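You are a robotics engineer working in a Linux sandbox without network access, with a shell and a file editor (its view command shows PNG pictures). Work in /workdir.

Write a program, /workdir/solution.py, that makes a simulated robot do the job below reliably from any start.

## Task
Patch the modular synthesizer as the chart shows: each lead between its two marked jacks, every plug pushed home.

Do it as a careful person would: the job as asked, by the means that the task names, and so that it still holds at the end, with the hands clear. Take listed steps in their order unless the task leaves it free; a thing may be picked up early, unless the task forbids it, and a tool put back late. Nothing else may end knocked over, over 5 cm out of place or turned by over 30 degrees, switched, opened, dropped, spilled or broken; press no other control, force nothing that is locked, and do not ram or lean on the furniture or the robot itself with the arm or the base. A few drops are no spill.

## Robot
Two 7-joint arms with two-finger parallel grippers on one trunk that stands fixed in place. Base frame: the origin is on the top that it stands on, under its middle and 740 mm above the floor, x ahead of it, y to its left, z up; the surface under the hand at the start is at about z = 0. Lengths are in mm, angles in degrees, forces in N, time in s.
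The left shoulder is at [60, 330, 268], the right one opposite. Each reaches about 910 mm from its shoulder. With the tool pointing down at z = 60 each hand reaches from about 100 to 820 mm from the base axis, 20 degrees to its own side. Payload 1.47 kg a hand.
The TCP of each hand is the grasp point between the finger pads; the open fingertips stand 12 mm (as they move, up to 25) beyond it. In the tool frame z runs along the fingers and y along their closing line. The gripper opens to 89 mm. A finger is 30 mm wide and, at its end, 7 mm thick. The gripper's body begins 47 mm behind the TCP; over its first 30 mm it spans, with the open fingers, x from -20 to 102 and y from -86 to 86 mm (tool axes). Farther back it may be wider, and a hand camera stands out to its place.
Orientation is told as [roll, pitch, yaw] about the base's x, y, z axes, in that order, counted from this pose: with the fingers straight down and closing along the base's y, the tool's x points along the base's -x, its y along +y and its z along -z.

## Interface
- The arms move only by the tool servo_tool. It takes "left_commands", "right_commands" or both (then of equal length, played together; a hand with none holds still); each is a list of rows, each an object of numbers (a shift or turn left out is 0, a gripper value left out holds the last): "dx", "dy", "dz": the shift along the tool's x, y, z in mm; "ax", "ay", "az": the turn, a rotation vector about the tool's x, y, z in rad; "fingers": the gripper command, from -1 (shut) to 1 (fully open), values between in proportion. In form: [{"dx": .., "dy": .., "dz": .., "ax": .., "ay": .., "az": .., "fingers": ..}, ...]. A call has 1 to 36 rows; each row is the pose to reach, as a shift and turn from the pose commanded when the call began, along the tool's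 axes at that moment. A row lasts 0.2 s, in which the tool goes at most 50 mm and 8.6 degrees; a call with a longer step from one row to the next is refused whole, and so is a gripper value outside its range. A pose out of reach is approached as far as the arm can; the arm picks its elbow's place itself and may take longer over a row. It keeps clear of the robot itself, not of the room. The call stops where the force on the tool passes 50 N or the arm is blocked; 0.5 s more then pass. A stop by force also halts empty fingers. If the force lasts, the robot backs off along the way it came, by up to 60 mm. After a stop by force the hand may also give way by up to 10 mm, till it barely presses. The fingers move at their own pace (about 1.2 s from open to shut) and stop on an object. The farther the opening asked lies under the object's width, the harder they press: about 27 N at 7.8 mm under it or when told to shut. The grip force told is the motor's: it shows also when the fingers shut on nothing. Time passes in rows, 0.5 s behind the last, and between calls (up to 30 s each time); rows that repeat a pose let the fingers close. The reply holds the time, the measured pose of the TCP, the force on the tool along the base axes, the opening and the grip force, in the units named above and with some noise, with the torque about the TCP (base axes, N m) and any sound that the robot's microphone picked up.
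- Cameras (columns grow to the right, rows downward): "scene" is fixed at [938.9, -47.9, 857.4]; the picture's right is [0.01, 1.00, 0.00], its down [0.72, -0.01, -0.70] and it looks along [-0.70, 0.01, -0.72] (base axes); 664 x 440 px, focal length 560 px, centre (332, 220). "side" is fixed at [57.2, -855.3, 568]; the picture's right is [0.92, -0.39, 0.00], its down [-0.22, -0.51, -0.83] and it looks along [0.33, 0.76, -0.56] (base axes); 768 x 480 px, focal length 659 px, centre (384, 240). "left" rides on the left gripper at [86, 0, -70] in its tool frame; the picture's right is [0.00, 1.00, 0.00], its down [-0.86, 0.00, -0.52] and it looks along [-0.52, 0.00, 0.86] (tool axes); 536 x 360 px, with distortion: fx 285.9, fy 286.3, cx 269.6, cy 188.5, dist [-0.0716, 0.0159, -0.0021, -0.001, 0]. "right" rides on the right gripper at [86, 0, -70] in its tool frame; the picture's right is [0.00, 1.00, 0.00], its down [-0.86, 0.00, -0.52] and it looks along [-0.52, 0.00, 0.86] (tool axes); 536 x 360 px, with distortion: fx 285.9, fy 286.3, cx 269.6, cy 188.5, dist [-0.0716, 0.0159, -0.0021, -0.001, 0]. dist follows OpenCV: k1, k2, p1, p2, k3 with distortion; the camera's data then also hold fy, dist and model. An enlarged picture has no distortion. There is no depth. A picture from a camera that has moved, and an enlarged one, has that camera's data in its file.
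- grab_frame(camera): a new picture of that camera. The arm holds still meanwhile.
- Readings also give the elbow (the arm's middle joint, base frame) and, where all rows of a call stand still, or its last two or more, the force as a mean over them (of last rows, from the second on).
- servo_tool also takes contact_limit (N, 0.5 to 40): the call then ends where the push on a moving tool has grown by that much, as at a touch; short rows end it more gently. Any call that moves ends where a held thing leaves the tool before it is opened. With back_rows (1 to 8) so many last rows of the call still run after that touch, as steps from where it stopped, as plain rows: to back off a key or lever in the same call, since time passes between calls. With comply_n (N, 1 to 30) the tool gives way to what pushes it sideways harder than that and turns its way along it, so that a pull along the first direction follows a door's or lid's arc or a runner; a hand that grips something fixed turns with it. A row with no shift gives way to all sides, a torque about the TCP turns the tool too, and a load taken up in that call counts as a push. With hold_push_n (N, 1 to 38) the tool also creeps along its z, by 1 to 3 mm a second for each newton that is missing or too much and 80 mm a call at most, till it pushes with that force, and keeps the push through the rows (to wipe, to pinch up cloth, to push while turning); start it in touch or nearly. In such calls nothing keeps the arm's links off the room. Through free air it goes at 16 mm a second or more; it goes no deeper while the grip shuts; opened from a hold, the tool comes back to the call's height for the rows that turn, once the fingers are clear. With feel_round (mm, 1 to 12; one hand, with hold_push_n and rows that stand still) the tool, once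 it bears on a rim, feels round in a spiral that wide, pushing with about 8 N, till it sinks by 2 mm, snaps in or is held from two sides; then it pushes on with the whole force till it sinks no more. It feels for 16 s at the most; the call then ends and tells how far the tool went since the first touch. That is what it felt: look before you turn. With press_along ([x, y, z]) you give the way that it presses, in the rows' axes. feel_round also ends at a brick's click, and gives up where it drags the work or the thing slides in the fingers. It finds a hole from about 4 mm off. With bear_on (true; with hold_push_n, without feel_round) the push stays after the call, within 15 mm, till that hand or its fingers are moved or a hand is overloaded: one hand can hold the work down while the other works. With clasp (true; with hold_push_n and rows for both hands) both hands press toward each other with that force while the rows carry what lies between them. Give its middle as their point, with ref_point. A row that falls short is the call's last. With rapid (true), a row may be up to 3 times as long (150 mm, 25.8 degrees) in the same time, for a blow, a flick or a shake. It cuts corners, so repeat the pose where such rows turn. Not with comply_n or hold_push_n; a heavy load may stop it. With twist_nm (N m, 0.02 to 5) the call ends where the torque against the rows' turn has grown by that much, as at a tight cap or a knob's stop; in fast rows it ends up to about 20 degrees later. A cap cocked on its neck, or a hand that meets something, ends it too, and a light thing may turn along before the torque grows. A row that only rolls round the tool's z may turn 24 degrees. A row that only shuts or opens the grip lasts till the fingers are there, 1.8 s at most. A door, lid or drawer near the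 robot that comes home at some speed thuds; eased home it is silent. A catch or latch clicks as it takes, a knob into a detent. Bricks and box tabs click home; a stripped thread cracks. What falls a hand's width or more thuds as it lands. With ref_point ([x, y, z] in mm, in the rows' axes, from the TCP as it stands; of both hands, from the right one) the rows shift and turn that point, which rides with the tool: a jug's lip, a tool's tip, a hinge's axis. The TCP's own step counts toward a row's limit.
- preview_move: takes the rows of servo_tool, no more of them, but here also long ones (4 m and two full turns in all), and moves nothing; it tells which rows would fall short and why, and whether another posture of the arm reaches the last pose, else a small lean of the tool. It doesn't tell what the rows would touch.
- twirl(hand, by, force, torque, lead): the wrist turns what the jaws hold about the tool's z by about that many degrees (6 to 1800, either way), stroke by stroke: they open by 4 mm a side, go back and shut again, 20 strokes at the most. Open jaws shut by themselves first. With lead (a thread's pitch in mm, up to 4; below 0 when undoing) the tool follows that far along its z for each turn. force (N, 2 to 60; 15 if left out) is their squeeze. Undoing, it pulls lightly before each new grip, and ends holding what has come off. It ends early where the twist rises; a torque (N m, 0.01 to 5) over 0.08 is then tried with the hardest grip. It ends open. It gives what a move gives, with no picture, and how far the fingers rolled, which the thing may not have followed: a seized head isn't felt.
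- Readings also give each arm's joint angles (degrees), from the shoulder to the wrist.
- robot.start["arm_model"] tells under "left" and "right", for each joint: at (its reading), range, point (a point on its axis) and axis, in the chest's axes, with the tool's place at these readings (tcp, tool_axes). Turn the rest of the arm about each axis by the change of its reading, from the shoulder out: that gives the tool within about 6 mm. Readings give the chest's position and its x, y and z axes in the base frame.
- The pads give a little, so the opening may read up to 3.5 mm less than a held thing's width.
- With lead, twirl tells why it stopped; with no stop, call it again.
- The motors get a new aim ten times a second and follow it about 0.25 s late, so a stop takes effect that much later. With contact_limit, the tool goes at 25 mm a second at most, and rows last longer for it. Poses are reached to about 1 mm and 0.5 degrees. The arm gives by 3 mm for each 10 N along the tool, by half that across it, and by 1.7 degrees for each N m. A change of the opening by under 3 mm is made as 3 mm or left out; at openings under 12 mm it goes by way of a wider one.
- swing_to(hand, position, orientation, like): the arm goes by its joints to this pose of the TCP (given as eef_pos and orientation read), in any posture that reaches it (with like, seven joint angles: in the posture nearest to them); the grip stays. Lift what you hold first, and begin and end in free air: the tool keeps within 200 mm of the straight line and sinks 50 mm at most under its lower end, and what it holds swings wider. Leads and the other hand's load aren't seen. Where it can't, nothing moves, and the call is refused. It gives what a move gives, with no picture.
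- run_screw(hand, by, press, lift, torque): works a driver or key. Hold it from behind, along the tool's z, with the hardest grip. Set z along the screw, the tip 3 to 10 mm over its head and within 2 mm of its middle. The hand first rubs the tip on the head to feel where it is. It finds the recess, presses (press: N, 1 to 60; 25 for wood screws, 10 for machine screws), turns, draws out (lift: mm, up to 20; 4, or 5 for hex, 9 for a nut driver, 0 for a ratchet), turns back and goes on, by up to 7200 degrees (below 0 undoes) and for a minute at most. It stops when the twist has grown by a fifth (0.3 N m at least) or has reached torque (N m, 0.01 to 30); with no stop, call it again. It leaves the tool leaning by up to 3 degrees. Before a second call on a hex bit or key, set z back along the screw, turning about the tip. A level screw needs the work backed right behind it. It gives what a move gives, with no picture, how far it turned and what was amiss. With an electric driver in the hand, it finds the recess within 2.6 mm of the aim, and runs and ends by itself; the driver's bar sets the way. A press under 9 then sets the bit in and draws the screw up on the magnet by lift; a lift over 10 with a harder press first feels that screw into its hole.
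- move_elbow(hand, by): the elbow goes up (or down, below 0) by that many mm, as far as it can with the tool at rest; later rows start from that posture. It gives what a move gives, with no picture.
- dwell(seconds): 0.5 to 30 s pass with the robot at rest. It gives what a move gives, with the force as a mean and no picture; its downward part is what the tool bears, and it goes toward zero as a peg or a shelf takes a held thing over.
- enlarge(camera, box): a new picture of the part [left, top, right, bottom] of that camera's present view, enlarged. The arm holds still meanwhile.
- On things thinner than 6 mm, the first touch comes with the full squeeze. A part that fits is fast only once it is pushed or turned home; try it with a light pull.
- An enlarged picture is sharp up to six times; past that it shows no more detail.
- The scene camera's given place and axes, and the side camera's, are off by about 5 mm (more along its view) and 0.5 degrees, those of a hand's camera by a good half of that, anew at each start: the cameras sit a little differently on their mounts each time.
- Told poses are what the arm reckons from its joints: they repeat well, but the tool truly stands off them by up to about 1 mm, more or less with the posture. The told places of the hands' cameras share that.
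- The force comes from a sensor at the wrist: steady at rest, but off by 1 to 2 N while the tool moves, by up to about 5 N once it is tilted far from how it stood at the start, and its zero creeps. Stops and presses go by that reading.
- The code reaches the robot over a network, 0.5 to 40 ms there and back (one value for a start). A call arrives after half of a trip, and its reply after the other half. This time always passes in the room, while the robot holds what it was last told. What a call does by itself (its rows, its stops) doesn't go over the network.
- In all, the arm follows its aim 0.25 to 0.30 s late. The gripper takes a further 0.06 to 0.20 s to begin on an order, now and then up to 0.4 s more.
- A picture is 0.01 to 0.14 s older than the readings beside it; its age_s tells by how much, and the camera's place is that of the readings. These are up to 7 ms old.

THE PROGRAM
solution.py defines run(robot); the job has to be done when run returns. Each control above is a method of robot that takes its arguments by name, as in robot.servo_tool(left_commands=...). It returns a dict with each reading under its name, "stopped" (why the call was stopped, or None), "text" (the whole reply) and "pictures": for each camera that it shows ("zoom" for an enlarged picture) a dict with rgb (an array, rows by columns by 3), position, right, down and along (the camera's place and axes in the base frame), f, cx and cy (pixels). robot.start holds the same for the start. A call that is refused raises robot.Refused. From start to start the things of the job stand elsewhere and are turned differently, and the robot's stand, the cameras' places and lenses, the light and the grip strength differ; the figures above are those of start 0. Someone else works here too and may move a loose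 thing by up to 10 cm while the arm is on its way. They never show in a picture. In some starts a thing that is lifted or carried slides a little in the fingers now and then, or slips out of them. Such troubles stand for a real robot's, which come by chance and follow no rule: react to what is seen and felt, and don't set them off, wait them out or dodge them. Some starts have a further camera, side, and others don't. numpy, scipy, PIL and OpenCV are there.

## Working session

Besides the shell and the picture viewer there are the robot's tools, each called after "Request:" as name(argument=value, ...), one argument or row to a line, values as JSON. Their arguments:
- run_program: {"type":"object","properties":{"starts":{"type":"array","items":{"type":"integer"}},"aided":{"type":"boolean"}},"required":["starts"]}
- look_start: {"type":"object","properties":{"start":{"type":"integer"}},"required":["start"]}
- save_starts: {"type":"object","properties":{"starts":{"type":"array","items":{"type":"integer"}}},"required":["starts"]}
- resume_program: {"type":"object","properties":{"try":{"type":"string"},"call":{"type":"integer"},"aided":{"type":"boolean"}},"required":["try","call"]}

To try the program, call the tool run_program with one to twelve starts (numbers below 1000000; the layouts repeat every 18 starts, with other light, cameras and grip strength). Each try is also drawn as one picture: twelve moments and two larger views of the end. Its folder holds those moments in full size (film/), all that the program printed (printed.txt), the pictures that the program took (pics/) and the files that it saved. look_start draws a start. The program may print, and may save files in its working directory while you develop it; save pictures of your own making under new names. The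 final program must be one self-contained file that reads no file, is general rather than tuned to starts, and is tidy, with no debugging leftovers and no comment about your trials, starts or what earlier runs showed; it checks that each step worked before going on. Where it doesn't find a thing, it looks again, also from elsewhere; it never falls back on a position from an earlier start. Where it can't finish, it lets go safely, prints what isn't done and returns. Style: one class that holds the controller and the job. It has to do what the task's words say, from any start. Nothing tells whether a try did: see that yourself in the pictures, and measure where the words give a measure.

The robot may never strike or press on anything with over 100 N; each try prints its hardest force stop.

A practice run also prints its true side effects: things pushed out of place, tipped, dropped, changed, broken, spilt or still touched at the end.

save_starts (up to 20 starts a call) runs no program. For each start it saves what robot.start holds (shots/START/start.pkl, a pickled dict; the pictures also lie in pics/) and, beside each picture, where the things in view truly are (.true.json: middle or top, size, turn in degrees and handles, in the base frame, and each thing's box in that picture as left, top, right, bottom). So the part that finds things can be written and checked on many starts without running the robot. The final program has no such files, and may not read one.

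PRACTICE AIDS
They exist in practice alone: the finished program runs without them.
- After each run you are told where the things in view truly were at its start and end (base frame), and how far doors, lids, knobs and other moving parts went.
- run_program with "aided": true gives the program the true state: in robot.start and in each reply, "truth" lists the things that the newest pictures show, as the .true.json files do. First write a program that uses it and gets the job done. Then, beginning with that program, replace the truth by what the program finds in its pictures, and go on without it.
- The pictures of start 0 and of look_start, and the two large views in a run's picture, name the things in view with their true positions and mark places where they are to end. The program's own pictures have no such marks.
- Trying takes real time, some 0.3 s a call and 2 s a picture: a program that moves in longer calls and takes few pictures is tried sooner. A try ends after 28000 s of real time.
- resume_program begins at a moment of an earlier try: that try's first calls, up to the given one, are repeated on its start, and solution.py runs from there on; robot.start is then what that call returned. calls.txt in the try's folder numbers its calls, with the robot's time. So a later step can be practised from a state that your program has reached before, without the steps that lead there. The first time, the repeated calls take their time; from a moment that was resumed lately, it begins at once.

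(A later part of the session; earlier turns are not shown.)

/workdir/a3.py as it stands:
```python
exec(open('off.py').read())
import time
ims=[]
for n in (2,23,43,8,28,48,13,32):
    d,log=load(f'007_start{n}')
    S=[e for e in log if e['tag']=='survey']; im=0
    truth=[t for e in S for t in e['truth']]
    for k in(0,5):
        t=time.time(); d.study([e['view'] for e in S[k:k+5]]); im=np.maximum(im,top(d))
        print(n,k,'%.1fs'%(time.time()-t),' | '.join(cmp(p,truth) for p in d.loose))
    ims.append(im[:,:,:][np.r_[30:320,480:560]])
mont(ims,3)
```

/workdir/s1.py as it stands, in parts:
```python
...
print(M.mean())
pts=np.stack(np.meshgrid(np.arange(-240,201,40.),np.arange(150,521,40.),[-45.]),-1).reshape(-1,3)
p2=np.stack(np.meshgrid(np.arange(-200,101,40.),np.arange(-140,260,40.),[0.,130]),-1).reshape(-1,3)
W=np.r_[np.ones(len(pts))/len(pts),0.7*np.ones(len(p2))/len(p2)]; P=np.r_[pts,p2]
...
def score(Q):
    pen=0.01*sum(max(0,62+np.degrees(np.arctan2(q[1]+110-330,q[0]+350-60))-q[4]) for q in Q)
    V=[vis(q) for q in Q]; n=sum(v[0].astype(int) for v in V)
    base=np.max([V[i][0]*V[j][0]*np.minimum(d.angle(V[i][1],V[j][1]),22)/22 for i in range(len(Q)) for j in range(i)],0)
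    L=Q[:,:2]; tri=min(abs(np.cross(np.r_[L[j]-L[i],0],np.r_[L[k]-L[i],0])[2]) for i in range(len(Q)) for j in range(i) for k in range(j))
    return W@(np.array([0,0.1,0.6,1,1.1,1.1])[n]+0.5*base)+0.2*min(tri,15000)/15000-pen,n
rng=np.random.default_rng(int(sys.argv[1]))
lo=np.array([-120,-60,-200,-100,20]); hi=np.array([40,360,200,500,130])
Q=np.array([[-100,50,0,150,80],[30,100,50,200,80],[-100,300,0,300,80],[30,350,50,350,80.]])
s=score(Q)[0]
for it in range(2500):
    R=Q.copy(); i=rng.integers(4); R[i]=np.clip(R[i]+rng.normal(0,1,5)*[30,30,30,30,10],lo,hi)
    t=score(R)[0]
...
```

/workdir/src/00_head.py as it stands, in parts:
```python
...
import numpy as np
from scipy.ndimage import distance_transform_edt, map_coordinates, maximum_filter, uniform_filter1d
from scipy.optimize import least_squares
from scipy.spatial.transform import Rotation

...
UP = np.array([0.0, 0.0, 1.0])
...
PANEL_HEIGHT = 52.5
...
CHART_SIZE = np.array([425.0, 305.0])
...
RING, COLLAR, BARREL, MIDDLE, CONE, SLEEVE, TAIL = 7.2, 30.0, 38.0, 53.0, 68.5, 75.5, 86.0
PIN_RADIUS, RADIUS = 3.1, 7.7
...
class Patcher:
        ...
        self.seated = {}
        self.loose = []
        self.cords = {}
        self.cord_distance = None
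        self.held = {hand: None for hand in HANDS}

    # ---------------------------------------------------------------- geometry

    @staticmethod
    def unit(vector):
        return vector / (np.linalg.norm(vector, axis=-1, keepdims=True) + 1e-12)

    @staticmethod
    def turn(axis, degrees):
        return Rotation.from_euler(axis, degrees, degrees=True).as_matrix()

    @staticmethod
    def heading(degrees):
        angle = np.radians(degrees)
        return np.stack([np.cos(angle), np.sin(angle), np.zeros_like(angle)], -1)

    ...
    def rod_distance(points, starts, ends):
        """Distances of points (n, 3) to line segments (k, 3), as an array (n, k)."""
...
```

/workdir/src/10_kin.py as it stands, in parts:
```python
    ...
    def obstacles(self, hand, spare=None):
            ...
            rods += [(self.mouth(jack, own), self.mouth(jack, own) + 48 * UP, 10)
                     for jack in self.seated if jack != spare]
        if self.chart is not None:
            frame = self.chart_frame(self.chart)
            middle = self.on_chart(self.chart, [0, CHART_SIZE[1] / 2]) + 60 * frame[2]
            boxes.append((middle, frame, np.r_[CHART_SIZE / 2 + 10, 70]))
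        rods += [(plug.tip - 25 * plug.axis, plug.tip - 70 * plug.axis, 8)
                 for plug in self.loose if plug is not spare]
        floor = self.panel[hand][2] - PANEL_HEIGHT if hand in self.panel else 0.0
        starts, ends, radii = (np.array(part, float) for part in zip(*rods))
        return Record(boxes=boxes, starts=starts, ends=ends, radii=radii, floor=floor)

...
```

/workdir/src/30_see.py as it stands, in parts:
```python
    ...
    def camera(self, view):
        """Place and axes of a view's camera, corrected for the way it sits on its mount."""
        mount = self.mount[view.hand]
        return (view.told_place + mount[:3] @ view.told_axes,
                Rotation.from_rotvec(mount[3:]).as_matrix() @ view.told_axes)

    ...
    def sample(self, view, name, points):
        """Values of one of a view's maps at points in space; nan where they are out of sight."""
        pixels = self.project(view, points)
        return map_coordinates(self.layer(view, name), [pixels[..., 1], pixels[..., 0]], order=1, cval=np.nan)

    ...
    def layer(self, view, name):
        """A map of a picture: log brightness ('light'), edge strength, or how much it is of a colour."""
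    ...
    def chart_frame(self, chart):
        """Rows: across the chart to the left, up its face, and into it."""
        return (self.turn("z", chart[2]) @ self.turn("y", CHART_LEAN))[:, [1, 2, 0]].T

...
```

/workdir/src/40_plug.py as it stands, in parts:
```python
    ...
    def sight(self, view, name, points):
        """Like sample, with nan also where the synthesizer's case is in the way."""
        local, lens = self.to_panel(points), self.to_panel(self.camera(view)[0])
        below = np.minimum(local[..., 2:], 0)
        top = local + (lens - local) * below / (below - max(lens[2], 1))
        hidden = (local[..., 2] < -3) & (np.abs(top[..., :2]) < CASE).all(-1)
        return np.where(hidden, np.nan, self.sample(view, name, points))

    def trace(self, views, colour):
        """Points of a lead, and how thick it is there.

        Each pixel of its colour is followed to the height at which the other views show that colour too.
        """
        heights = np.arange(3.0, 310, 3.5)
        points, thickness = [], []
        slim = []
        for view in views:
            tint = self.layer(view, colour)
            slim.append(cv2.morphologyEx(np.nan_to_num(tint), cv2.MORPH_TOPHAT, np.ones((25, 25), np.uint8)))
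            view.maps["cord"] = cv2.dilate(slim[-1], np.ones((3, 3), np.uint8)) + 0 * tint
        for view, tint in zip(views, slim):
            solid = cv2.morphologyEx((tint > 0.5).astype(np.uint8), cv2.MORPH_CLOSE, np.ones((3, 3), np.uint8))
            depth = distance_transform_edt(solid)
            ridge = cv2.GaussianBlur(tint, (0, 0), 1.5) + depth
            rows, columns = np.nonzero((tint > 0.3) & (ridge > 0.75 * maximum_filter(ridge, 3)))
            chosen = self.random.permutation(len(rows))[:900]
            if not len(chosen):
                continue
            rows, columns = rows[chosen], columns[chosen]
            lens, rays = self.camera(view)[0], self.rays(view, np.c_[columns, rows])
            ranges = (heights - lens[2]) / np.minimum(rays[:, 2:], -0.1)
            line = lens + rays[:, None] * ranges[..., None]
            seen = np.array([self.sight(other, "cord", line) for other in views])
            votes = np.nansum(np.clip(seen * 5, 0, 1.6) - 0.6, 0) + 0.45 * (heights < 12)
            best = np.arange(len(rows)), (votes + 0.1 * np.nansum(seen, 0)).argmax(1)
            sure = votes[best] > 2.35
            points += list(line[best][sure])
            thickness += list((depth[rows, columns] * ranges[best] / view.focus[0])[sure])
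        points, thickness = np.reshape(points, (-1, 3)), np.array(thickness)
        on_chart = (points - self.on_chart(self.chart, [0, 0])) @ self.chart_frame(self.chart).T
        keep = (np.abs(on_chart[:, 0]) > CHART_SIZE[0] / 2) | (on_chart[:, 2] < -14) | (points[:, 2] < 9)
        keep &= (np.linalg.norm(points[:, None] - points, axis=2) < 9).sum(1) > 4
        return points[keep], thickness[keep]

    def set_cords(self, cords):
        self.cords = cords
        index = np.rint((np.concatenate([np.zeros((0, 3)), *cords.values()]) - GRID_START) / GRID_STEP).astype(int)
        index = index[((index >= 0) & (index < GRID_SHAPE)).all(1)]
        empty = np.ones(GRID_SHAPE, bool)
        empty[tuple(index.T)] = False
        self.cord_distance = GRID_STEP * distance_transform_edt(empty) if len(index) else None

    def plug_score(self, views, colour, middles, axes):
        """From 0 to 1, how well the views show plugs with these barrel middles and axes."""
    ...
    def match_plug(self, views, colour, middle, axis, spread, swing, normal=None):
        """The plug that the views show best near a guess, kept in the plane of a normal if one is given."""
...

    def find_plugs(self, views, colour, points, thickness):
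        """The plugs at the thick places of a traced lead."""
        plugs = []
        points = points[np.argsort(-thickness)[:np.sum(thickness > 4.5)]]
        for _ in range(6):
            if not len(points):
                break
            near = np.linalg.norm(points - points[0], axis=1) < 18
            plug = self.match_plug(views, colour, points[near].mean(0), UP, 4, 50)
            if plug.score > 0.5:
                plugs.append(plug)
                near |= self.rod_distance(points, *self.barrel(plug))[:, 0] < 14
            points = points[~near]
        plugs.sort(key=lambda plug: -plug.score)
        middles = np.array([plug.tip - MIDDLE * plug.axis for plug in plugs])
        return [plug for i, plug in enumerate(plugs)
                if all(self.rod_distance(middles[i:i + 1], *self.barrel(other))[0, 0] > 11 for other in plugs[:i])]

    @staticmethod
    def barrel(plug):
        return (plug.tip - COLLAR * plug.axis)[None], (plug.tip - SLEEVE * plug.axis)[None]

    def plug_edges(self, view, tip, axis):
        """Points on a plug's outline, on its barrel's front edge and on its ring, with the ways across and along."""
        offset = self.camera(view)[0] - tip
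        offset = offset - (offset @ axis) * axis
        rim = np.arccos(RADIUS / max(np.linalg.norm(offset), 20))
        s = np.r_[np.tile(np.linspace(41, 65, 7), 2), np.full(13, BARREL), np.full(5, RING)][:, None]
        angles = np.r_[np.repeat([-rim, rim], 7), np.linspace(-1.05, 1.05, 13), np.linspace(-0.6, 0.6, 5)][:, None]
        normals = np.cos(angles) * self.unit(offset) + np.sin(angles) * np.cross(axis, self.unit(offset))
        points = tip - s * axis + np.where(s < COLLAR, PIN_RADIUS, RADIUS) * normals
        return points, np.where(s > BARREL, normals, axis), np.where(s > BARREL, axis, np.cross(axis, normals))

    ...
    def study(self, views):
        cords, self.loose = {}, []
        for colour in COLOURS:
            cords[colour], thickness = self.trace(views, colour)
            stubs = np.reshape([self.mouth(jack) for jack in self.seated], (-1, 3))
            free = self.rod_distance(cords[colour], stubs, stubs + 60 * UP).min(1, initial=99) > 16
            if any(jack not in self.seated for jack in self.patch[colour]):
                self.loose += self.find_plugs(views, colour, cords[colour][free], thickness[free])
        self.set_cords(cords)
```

View /workdir/v/a.png

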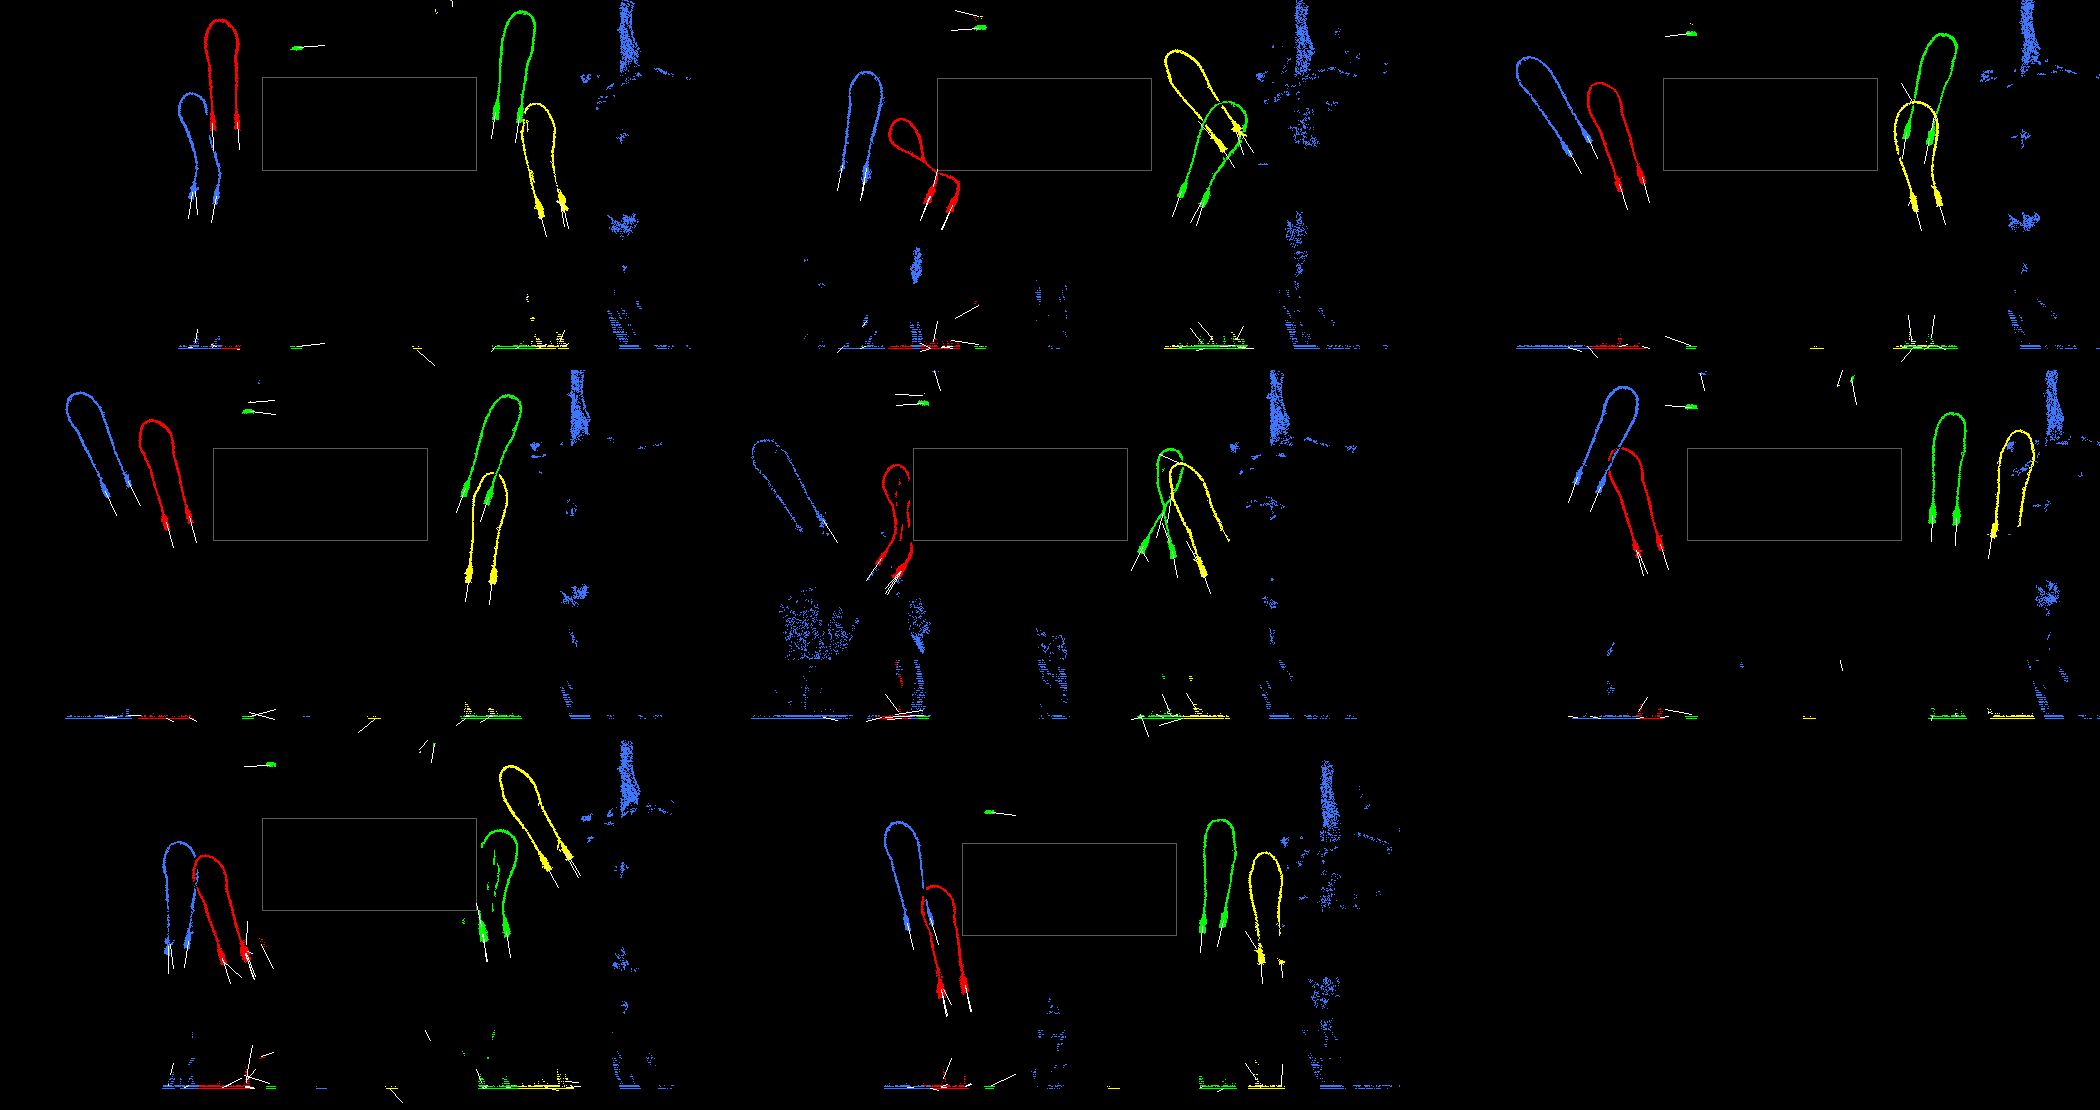

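```bash
cd /workdir && python - <<'E'
s=open('src/40_plug.py').read()
a=s.index("        heights = np.arange(3.0, 310, 3.5)"); b=s.index("    def set_cords")
s=s[:a]+'''        heights = np.arange(3.0, 310, 3.5)
        points, thickness = [], []
        shapes = [self.lead_shape(view, colour) for view in views]
        for view, (depth, ridge) in zip(views, shapes):
            view.maps["lead"] = cv2.GaussianBlur(1.0 * (depth > 0), (0, 0), 1.0) + 0 * self.layer(view, colour)
            view.maps["ridge"] = ridge
        for view, (depth, ridge) in zip(views, shapes):
            rows, columns = np.nonzero((depth > 0) & (ridge > 0.8 * maximum_filter(ridge, 3)))
            if not len(rows):
                continue
            chosen = self.random.permutation(len(rows))[:800]
            rows, columns = rows[chosen], columns[chosen]
            lens, rays = self.camera(view)[0], self.rays(view, np.c_[columns, rows])
            ranges = (heights - lens[2]) / np.minimum(rays[:, 2:], -0.1)
            line = lens + rays[:, None] * ranges[..., None]
            seen = np.array([self.sight(other, "lead", line) for other in views])
            votes = np.nansum(np.minimum(seen * 6, 1.7) - 0.7, 0) + 0.4 * (heights < 12)
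            ray, height = np.nonzero(votes > np.maximum(2.35, votes.max(1, keepdims=True) - 0.3))
            centred = np.zeros(votes.shape)
            centred[ray, height] = np.nansum([self.sample(other, "ridge", line[ray, height]) for other in views], 0)
            best, sure = (np.arange(len(rows)), centred.argmax(1)), centred.max(1) > 0
            points += list(line[best][sure])
            thickness += list((depth[rows, columns] * ranges[best] / view.focus[0])[sure])
        points, thickness = np.reshape(points, (-1, 3)), np.array(thickness)
        on_chart = (points - self.on_chart(self.chart, [0, 0])) @ self.chart_frame(self.chart).T
        keep = (np.abs(on_chart[:, 0]) > CHART_SIZE[0] / 2) | (on_chart[:, 2] < -30)
        keep &= cKDTree(points).query_ball_point(points, 9, return_length=True) > 4
        return points[keep], thickness[keep]

    def lead_shape(self, view, colour):
        """How deep each pixel lies within a slim patch of a colour, and a map that peaks along its middle."""
        tint = np.nan_to_num(self.layer(view, colour))
        ground = cv2.medianBlur((255 * tint).astype(np.uint8), 31) / 255
        tint = cv2.GaussianBlur(tint, (0, 0), 0.7) - 3 * maximum_filter(ground, 9)
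        patches, count = label(tint > 0.27, np.ones((3, 3)))
        real = np.bincount(patches.ravel(), np.maximum(tint - 0.3, 0).ravel(), count + 1) > 4
        solid = cv2.morphologyEx((real[patches] & (patches > 0)).astype(np.uint8), cv2.MORPH_CLOSE, np.ones((3, 3)))
        depth = distance_transform_edt(solid)
        return depth, cv2.GaussianBlur(depth + solid * tint, (0, 0), 1.0)

'''+s[b:]
a=s.index("    def find_plugs"); b=s.index("    @staticmethod\n    def barrel")
s=s[:a]+'''    def find_plugs(self, views, colour, points, thickness):
        """The plugs at the thick places of a traced lead, the clearest first."""
        plugs = []
        points = points[np.argsort(-thickness)[:np.sum(thickness > 5.5)]]
        for _ in range(6):
            if not len(points):
                break
            near = np.linalg.norm((points - points[0]) * [1, 1, 0.4], axis=1) < 18
            middle = np.median(points[near], 0)
            plug = self.match_plug(views, colour, middle, UP, 4, 50)
            if middle[2] < 25:
                level = np.r_[middle[:2], self.floor(views[0].hand) + RADIUS]
                lying = self.match_plug(views, colour, level, self.heading(180), 5, 50, UP)
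                plug = lying if lying.score > plug.score - 0.05 else plug
            if plug.score > 0.6:
                plugs.append(plug)
                near |= self.beside(points, plug) < 14
            points = points[~near]
        plugs.sort(key=lambda plug: -plug.score)
        return [plug for i, plug in enumerate(plugs)
                if all(self.beside(np.array([plug.tip - MIDDLE * plug.axis]), other)[0] > 12 for other in plugs[:i])]

    def beside(self, points, plug):
        """How far points lie from a plug's body, seen from above."""
        ends = (plug.tip - np.array([[COLLAR], [TAIL]]) * plug.axis) * [1, 1, 0]
        return self.rod_distance(points * [1, 1, 0], ends[:1], ends[1:])[:, 0]

'''+s[s.index("    def plug_edges"):]
s=s.replace('''            if any(jack not in self.seated for jack in self.patch[colour]):
                self.loose += self.find_plugs(views, colour, cords[colour][free], thickness[free])
''','''            if self.open_jacks(colour):
                plugs = self.find_plugs(views, colour, cords[colour][free], thickness[free])
                self.loose += plugs[:len(self.open_jacks(colour))]
''')
s+='''
    def open_jacks(self, colour):
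        return [jack for jack in self.patch[colour] if jack not in self.seated]
'''
open('src/40_plug.py','w').write(s)
s=open('src/00_head.py').read()
s=s.replace("distance_transform_edt, map","distance_transform_edt, label, map").replace("from scipy.spatial.transform","from scipy.spatial import cKDTree\nfrom scipy.spatial.transform")
s+='''
    def floor(self, hand):
        return self.panel[hand][2] - PANEL_HEIGHT if hand in self.panel else 0.0
'''
open('src/00_head.py','w').write(s)
s=open('src/10_kin.py').read()
s=s.replace("        floor = self.panel[hand][2] - PANEL_HEIGHT if hand in self.panel else 0.0\n","").replace("floor=floor","floor=self.floor(hand)")
open('src/10_kin.py','w').write(s)
s=open('s1.py').read()
s=s.replace("Q=np.array([[-100,50,0,150,80],[30,100,50,200,80],[-100,300,0,300,80],[30,350,50,350,80.]])","Q=np.array([[-100,0,0,100,80],[30,50,0,100,100],[-100,170,0,250,80],[30,200,0,350,110.],[-80,340,0,450,110.],[40,340,0,450,110.]])").replace("rng.integers(4)","rng.integers(6)").replace("[0,0.1,0.6,1,1.1,1.1]","[-1,-0.5,0.3,1,1.2,1.3,1.3]").replace("range(2500)","range(2000)").replace("it/2500","it/2000").replace("0.2*min(tri,15000)/15000","0.1*min(tri,3000)/3000").replace("500,130])","600,150])").replace("np.arange(150,521,40.)","np.arange(160,521,40.)").replace("np.arange(-140,260,40.)","np.arange(-100,260,40.)")
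open('s1.py','w').write(s)
E
sed -i "s/print(n,k,'%.1fs'%(time.time()-t),' | '.join(cmp(p,truth) for p in d.loose))/print(n,k,'%.1fs'%(time.time()-t),' | '.join(cmp(p,truth) for p in d.loose if p.score<0.9 or p.axis[2]!=0),len(d.loose))/" a3.py
python s1.py 1 30 > v/o1.txt & python a3.py; wait; head -32 v/o1.txt
```

```text
2 0 1.7s  4
2 5 1.9s  4
23 0 2.3s blue 0.73 d[13.6 -1.6 -1.5] az171 dyaw-1 el0(90) | blue 0.66 d[15.9 -2.5 42. ] az171 dyaw-1 el-25(90) 4
23 5 2.6s  6
43 0 2.1s  4
43 5 2.2s  4
8 0 1.4s  4
8 5 2.0s  4
28 0 2.4s blue 0.90 d[-1.3 -2.  -3.3] az-147 dyaw-0 el0(90) | blue 0.71 d[ 9.4  4.4 -3.3] az-146 dyaw1 el0(90) | green 0.72 d[ 6.6 -3.5 -4.2] az-130 dyaw78 el-64(92) 5
28 5 2.7s  4
48 0 2.4s  4
48 5 1.8s  3
13 0 1.7s  5
13 5 1.8s  5
32 0 2.0s  4
32 5 2.7s yellow 0.66 d[-2.2  1.5 13.3] az156 dyaw-26 el65(90) 6
0.11235489220563848
[[ -84.   85.  -79.  114.   34.]
 [  40.   56.  -36.  149.  150.]
 [-120.  263.   15.  125.  107.]
 [  17.  134.  -48.  329.  150.]
 [-120.  360.   86.  441.  115.]
 [  40.  183.   50.  413.   95.]] 2.758193281799885
[[4 4 6 6 0 0 0 0 0 5 5 4]
 [5 6 6 5 1 1 1 1 1 6 6 5]
 [5 6 6 5 5 5 6 6 5 5 6 5]
 [5 4 5 4 5 5 5 4 5 5 6 5]
 [4 4 3 4 5 6 5 4 4 5 5 5]
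 [4 4 4 4 6 6 5 4 4 4 4 5]
 [4 4 4 5 5 5 4 4 4 4 4 5]
 [4 4 4 5 5 5 4 4 4 4 4 5]
 [4 4 4 4 4 5 4 4 4 4 4 4]
 [4 4 3 3 3 3 4 4 4 4 3 3]]
[ 0  0  2 59 47 19 17]
left [300, -90, 52] [[42.0, -17.0, -2.0, 111.0, 26.0, 96.0, -104.0]] [0.1]
left [300, -90, 52] [[58.0, -24.0, 3.0, 116.0, -12.0, 76.0, 32.0]] [0.1]
left [300, -90, 52] [[7.0, -96.0, -5.0, 163.0, 37.0, 82.0, -66.0]] [1.7]
left [300, -90, 52] [[57.0, -34.0, 5.0, 121.0, -19.0, 91.0, 28.0]] [0.2]
left [300, -90, 52] [[-33.0, -88.0, -11.0, 150.0, 26.0, 98.0, -99.0], [-148.0, -77.0, 7.0, 135.0, 24.0, 162.0, 158.0]] [1.5 2.7]
left [300, -90, 52] [[30.0, -32.0, -1.0, 116.0, 0.0, 91.0, -56.0]] [0.2]
left [350, 110, 52] [[13.0, -24.0, -5.0, 114.0, 17.0, 112.0, -133.0], [-100.0, -69.0, 45.0, 104.0, 36.0, 150.0, 158.0]] [0.2 2.4]
left [350, 110, 52] [[28.0, -46.0, -1.0, 131.0, -5.0, 77.0, -3.0]] [0.3]
left [350, 110, 52] [[-48.0, -46.0, -14.0, 140.0, 37.0, 111.0, -128.0], [-149.0, -67.0, 38.0, 128.0, 31.0, 162.0, 159.0]] [0.8 3.1]
left [350, 110, 52] [[19.0, -54.0, -0.0, 134.0, -14.0, 84.0, -13.0]] [0.5]
left [350, 110, 52] [[-56.0, -41.0, -15.0, 131.0, 31.0, 94.0, -140.0]] [0.7]
left [350, 110, 52] [[-3.0, -29.0, -5.0, 113.0, 1.0, 92.0, -93.0]] [0.2]
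right [300, -90, 52] [[19.0, -32.0, -5.0, 121.0, 18.0, 112.0, -126.0], [-91.0, -72.0, 39.0, 111.0, 32.0, 152.0, 158.0]] [0.3 2.2]
right [300, -90, 52] [[38.0, -52.0, 1.0, 134.0, -7.0, 82.0, 7.0]] [0.4]
```

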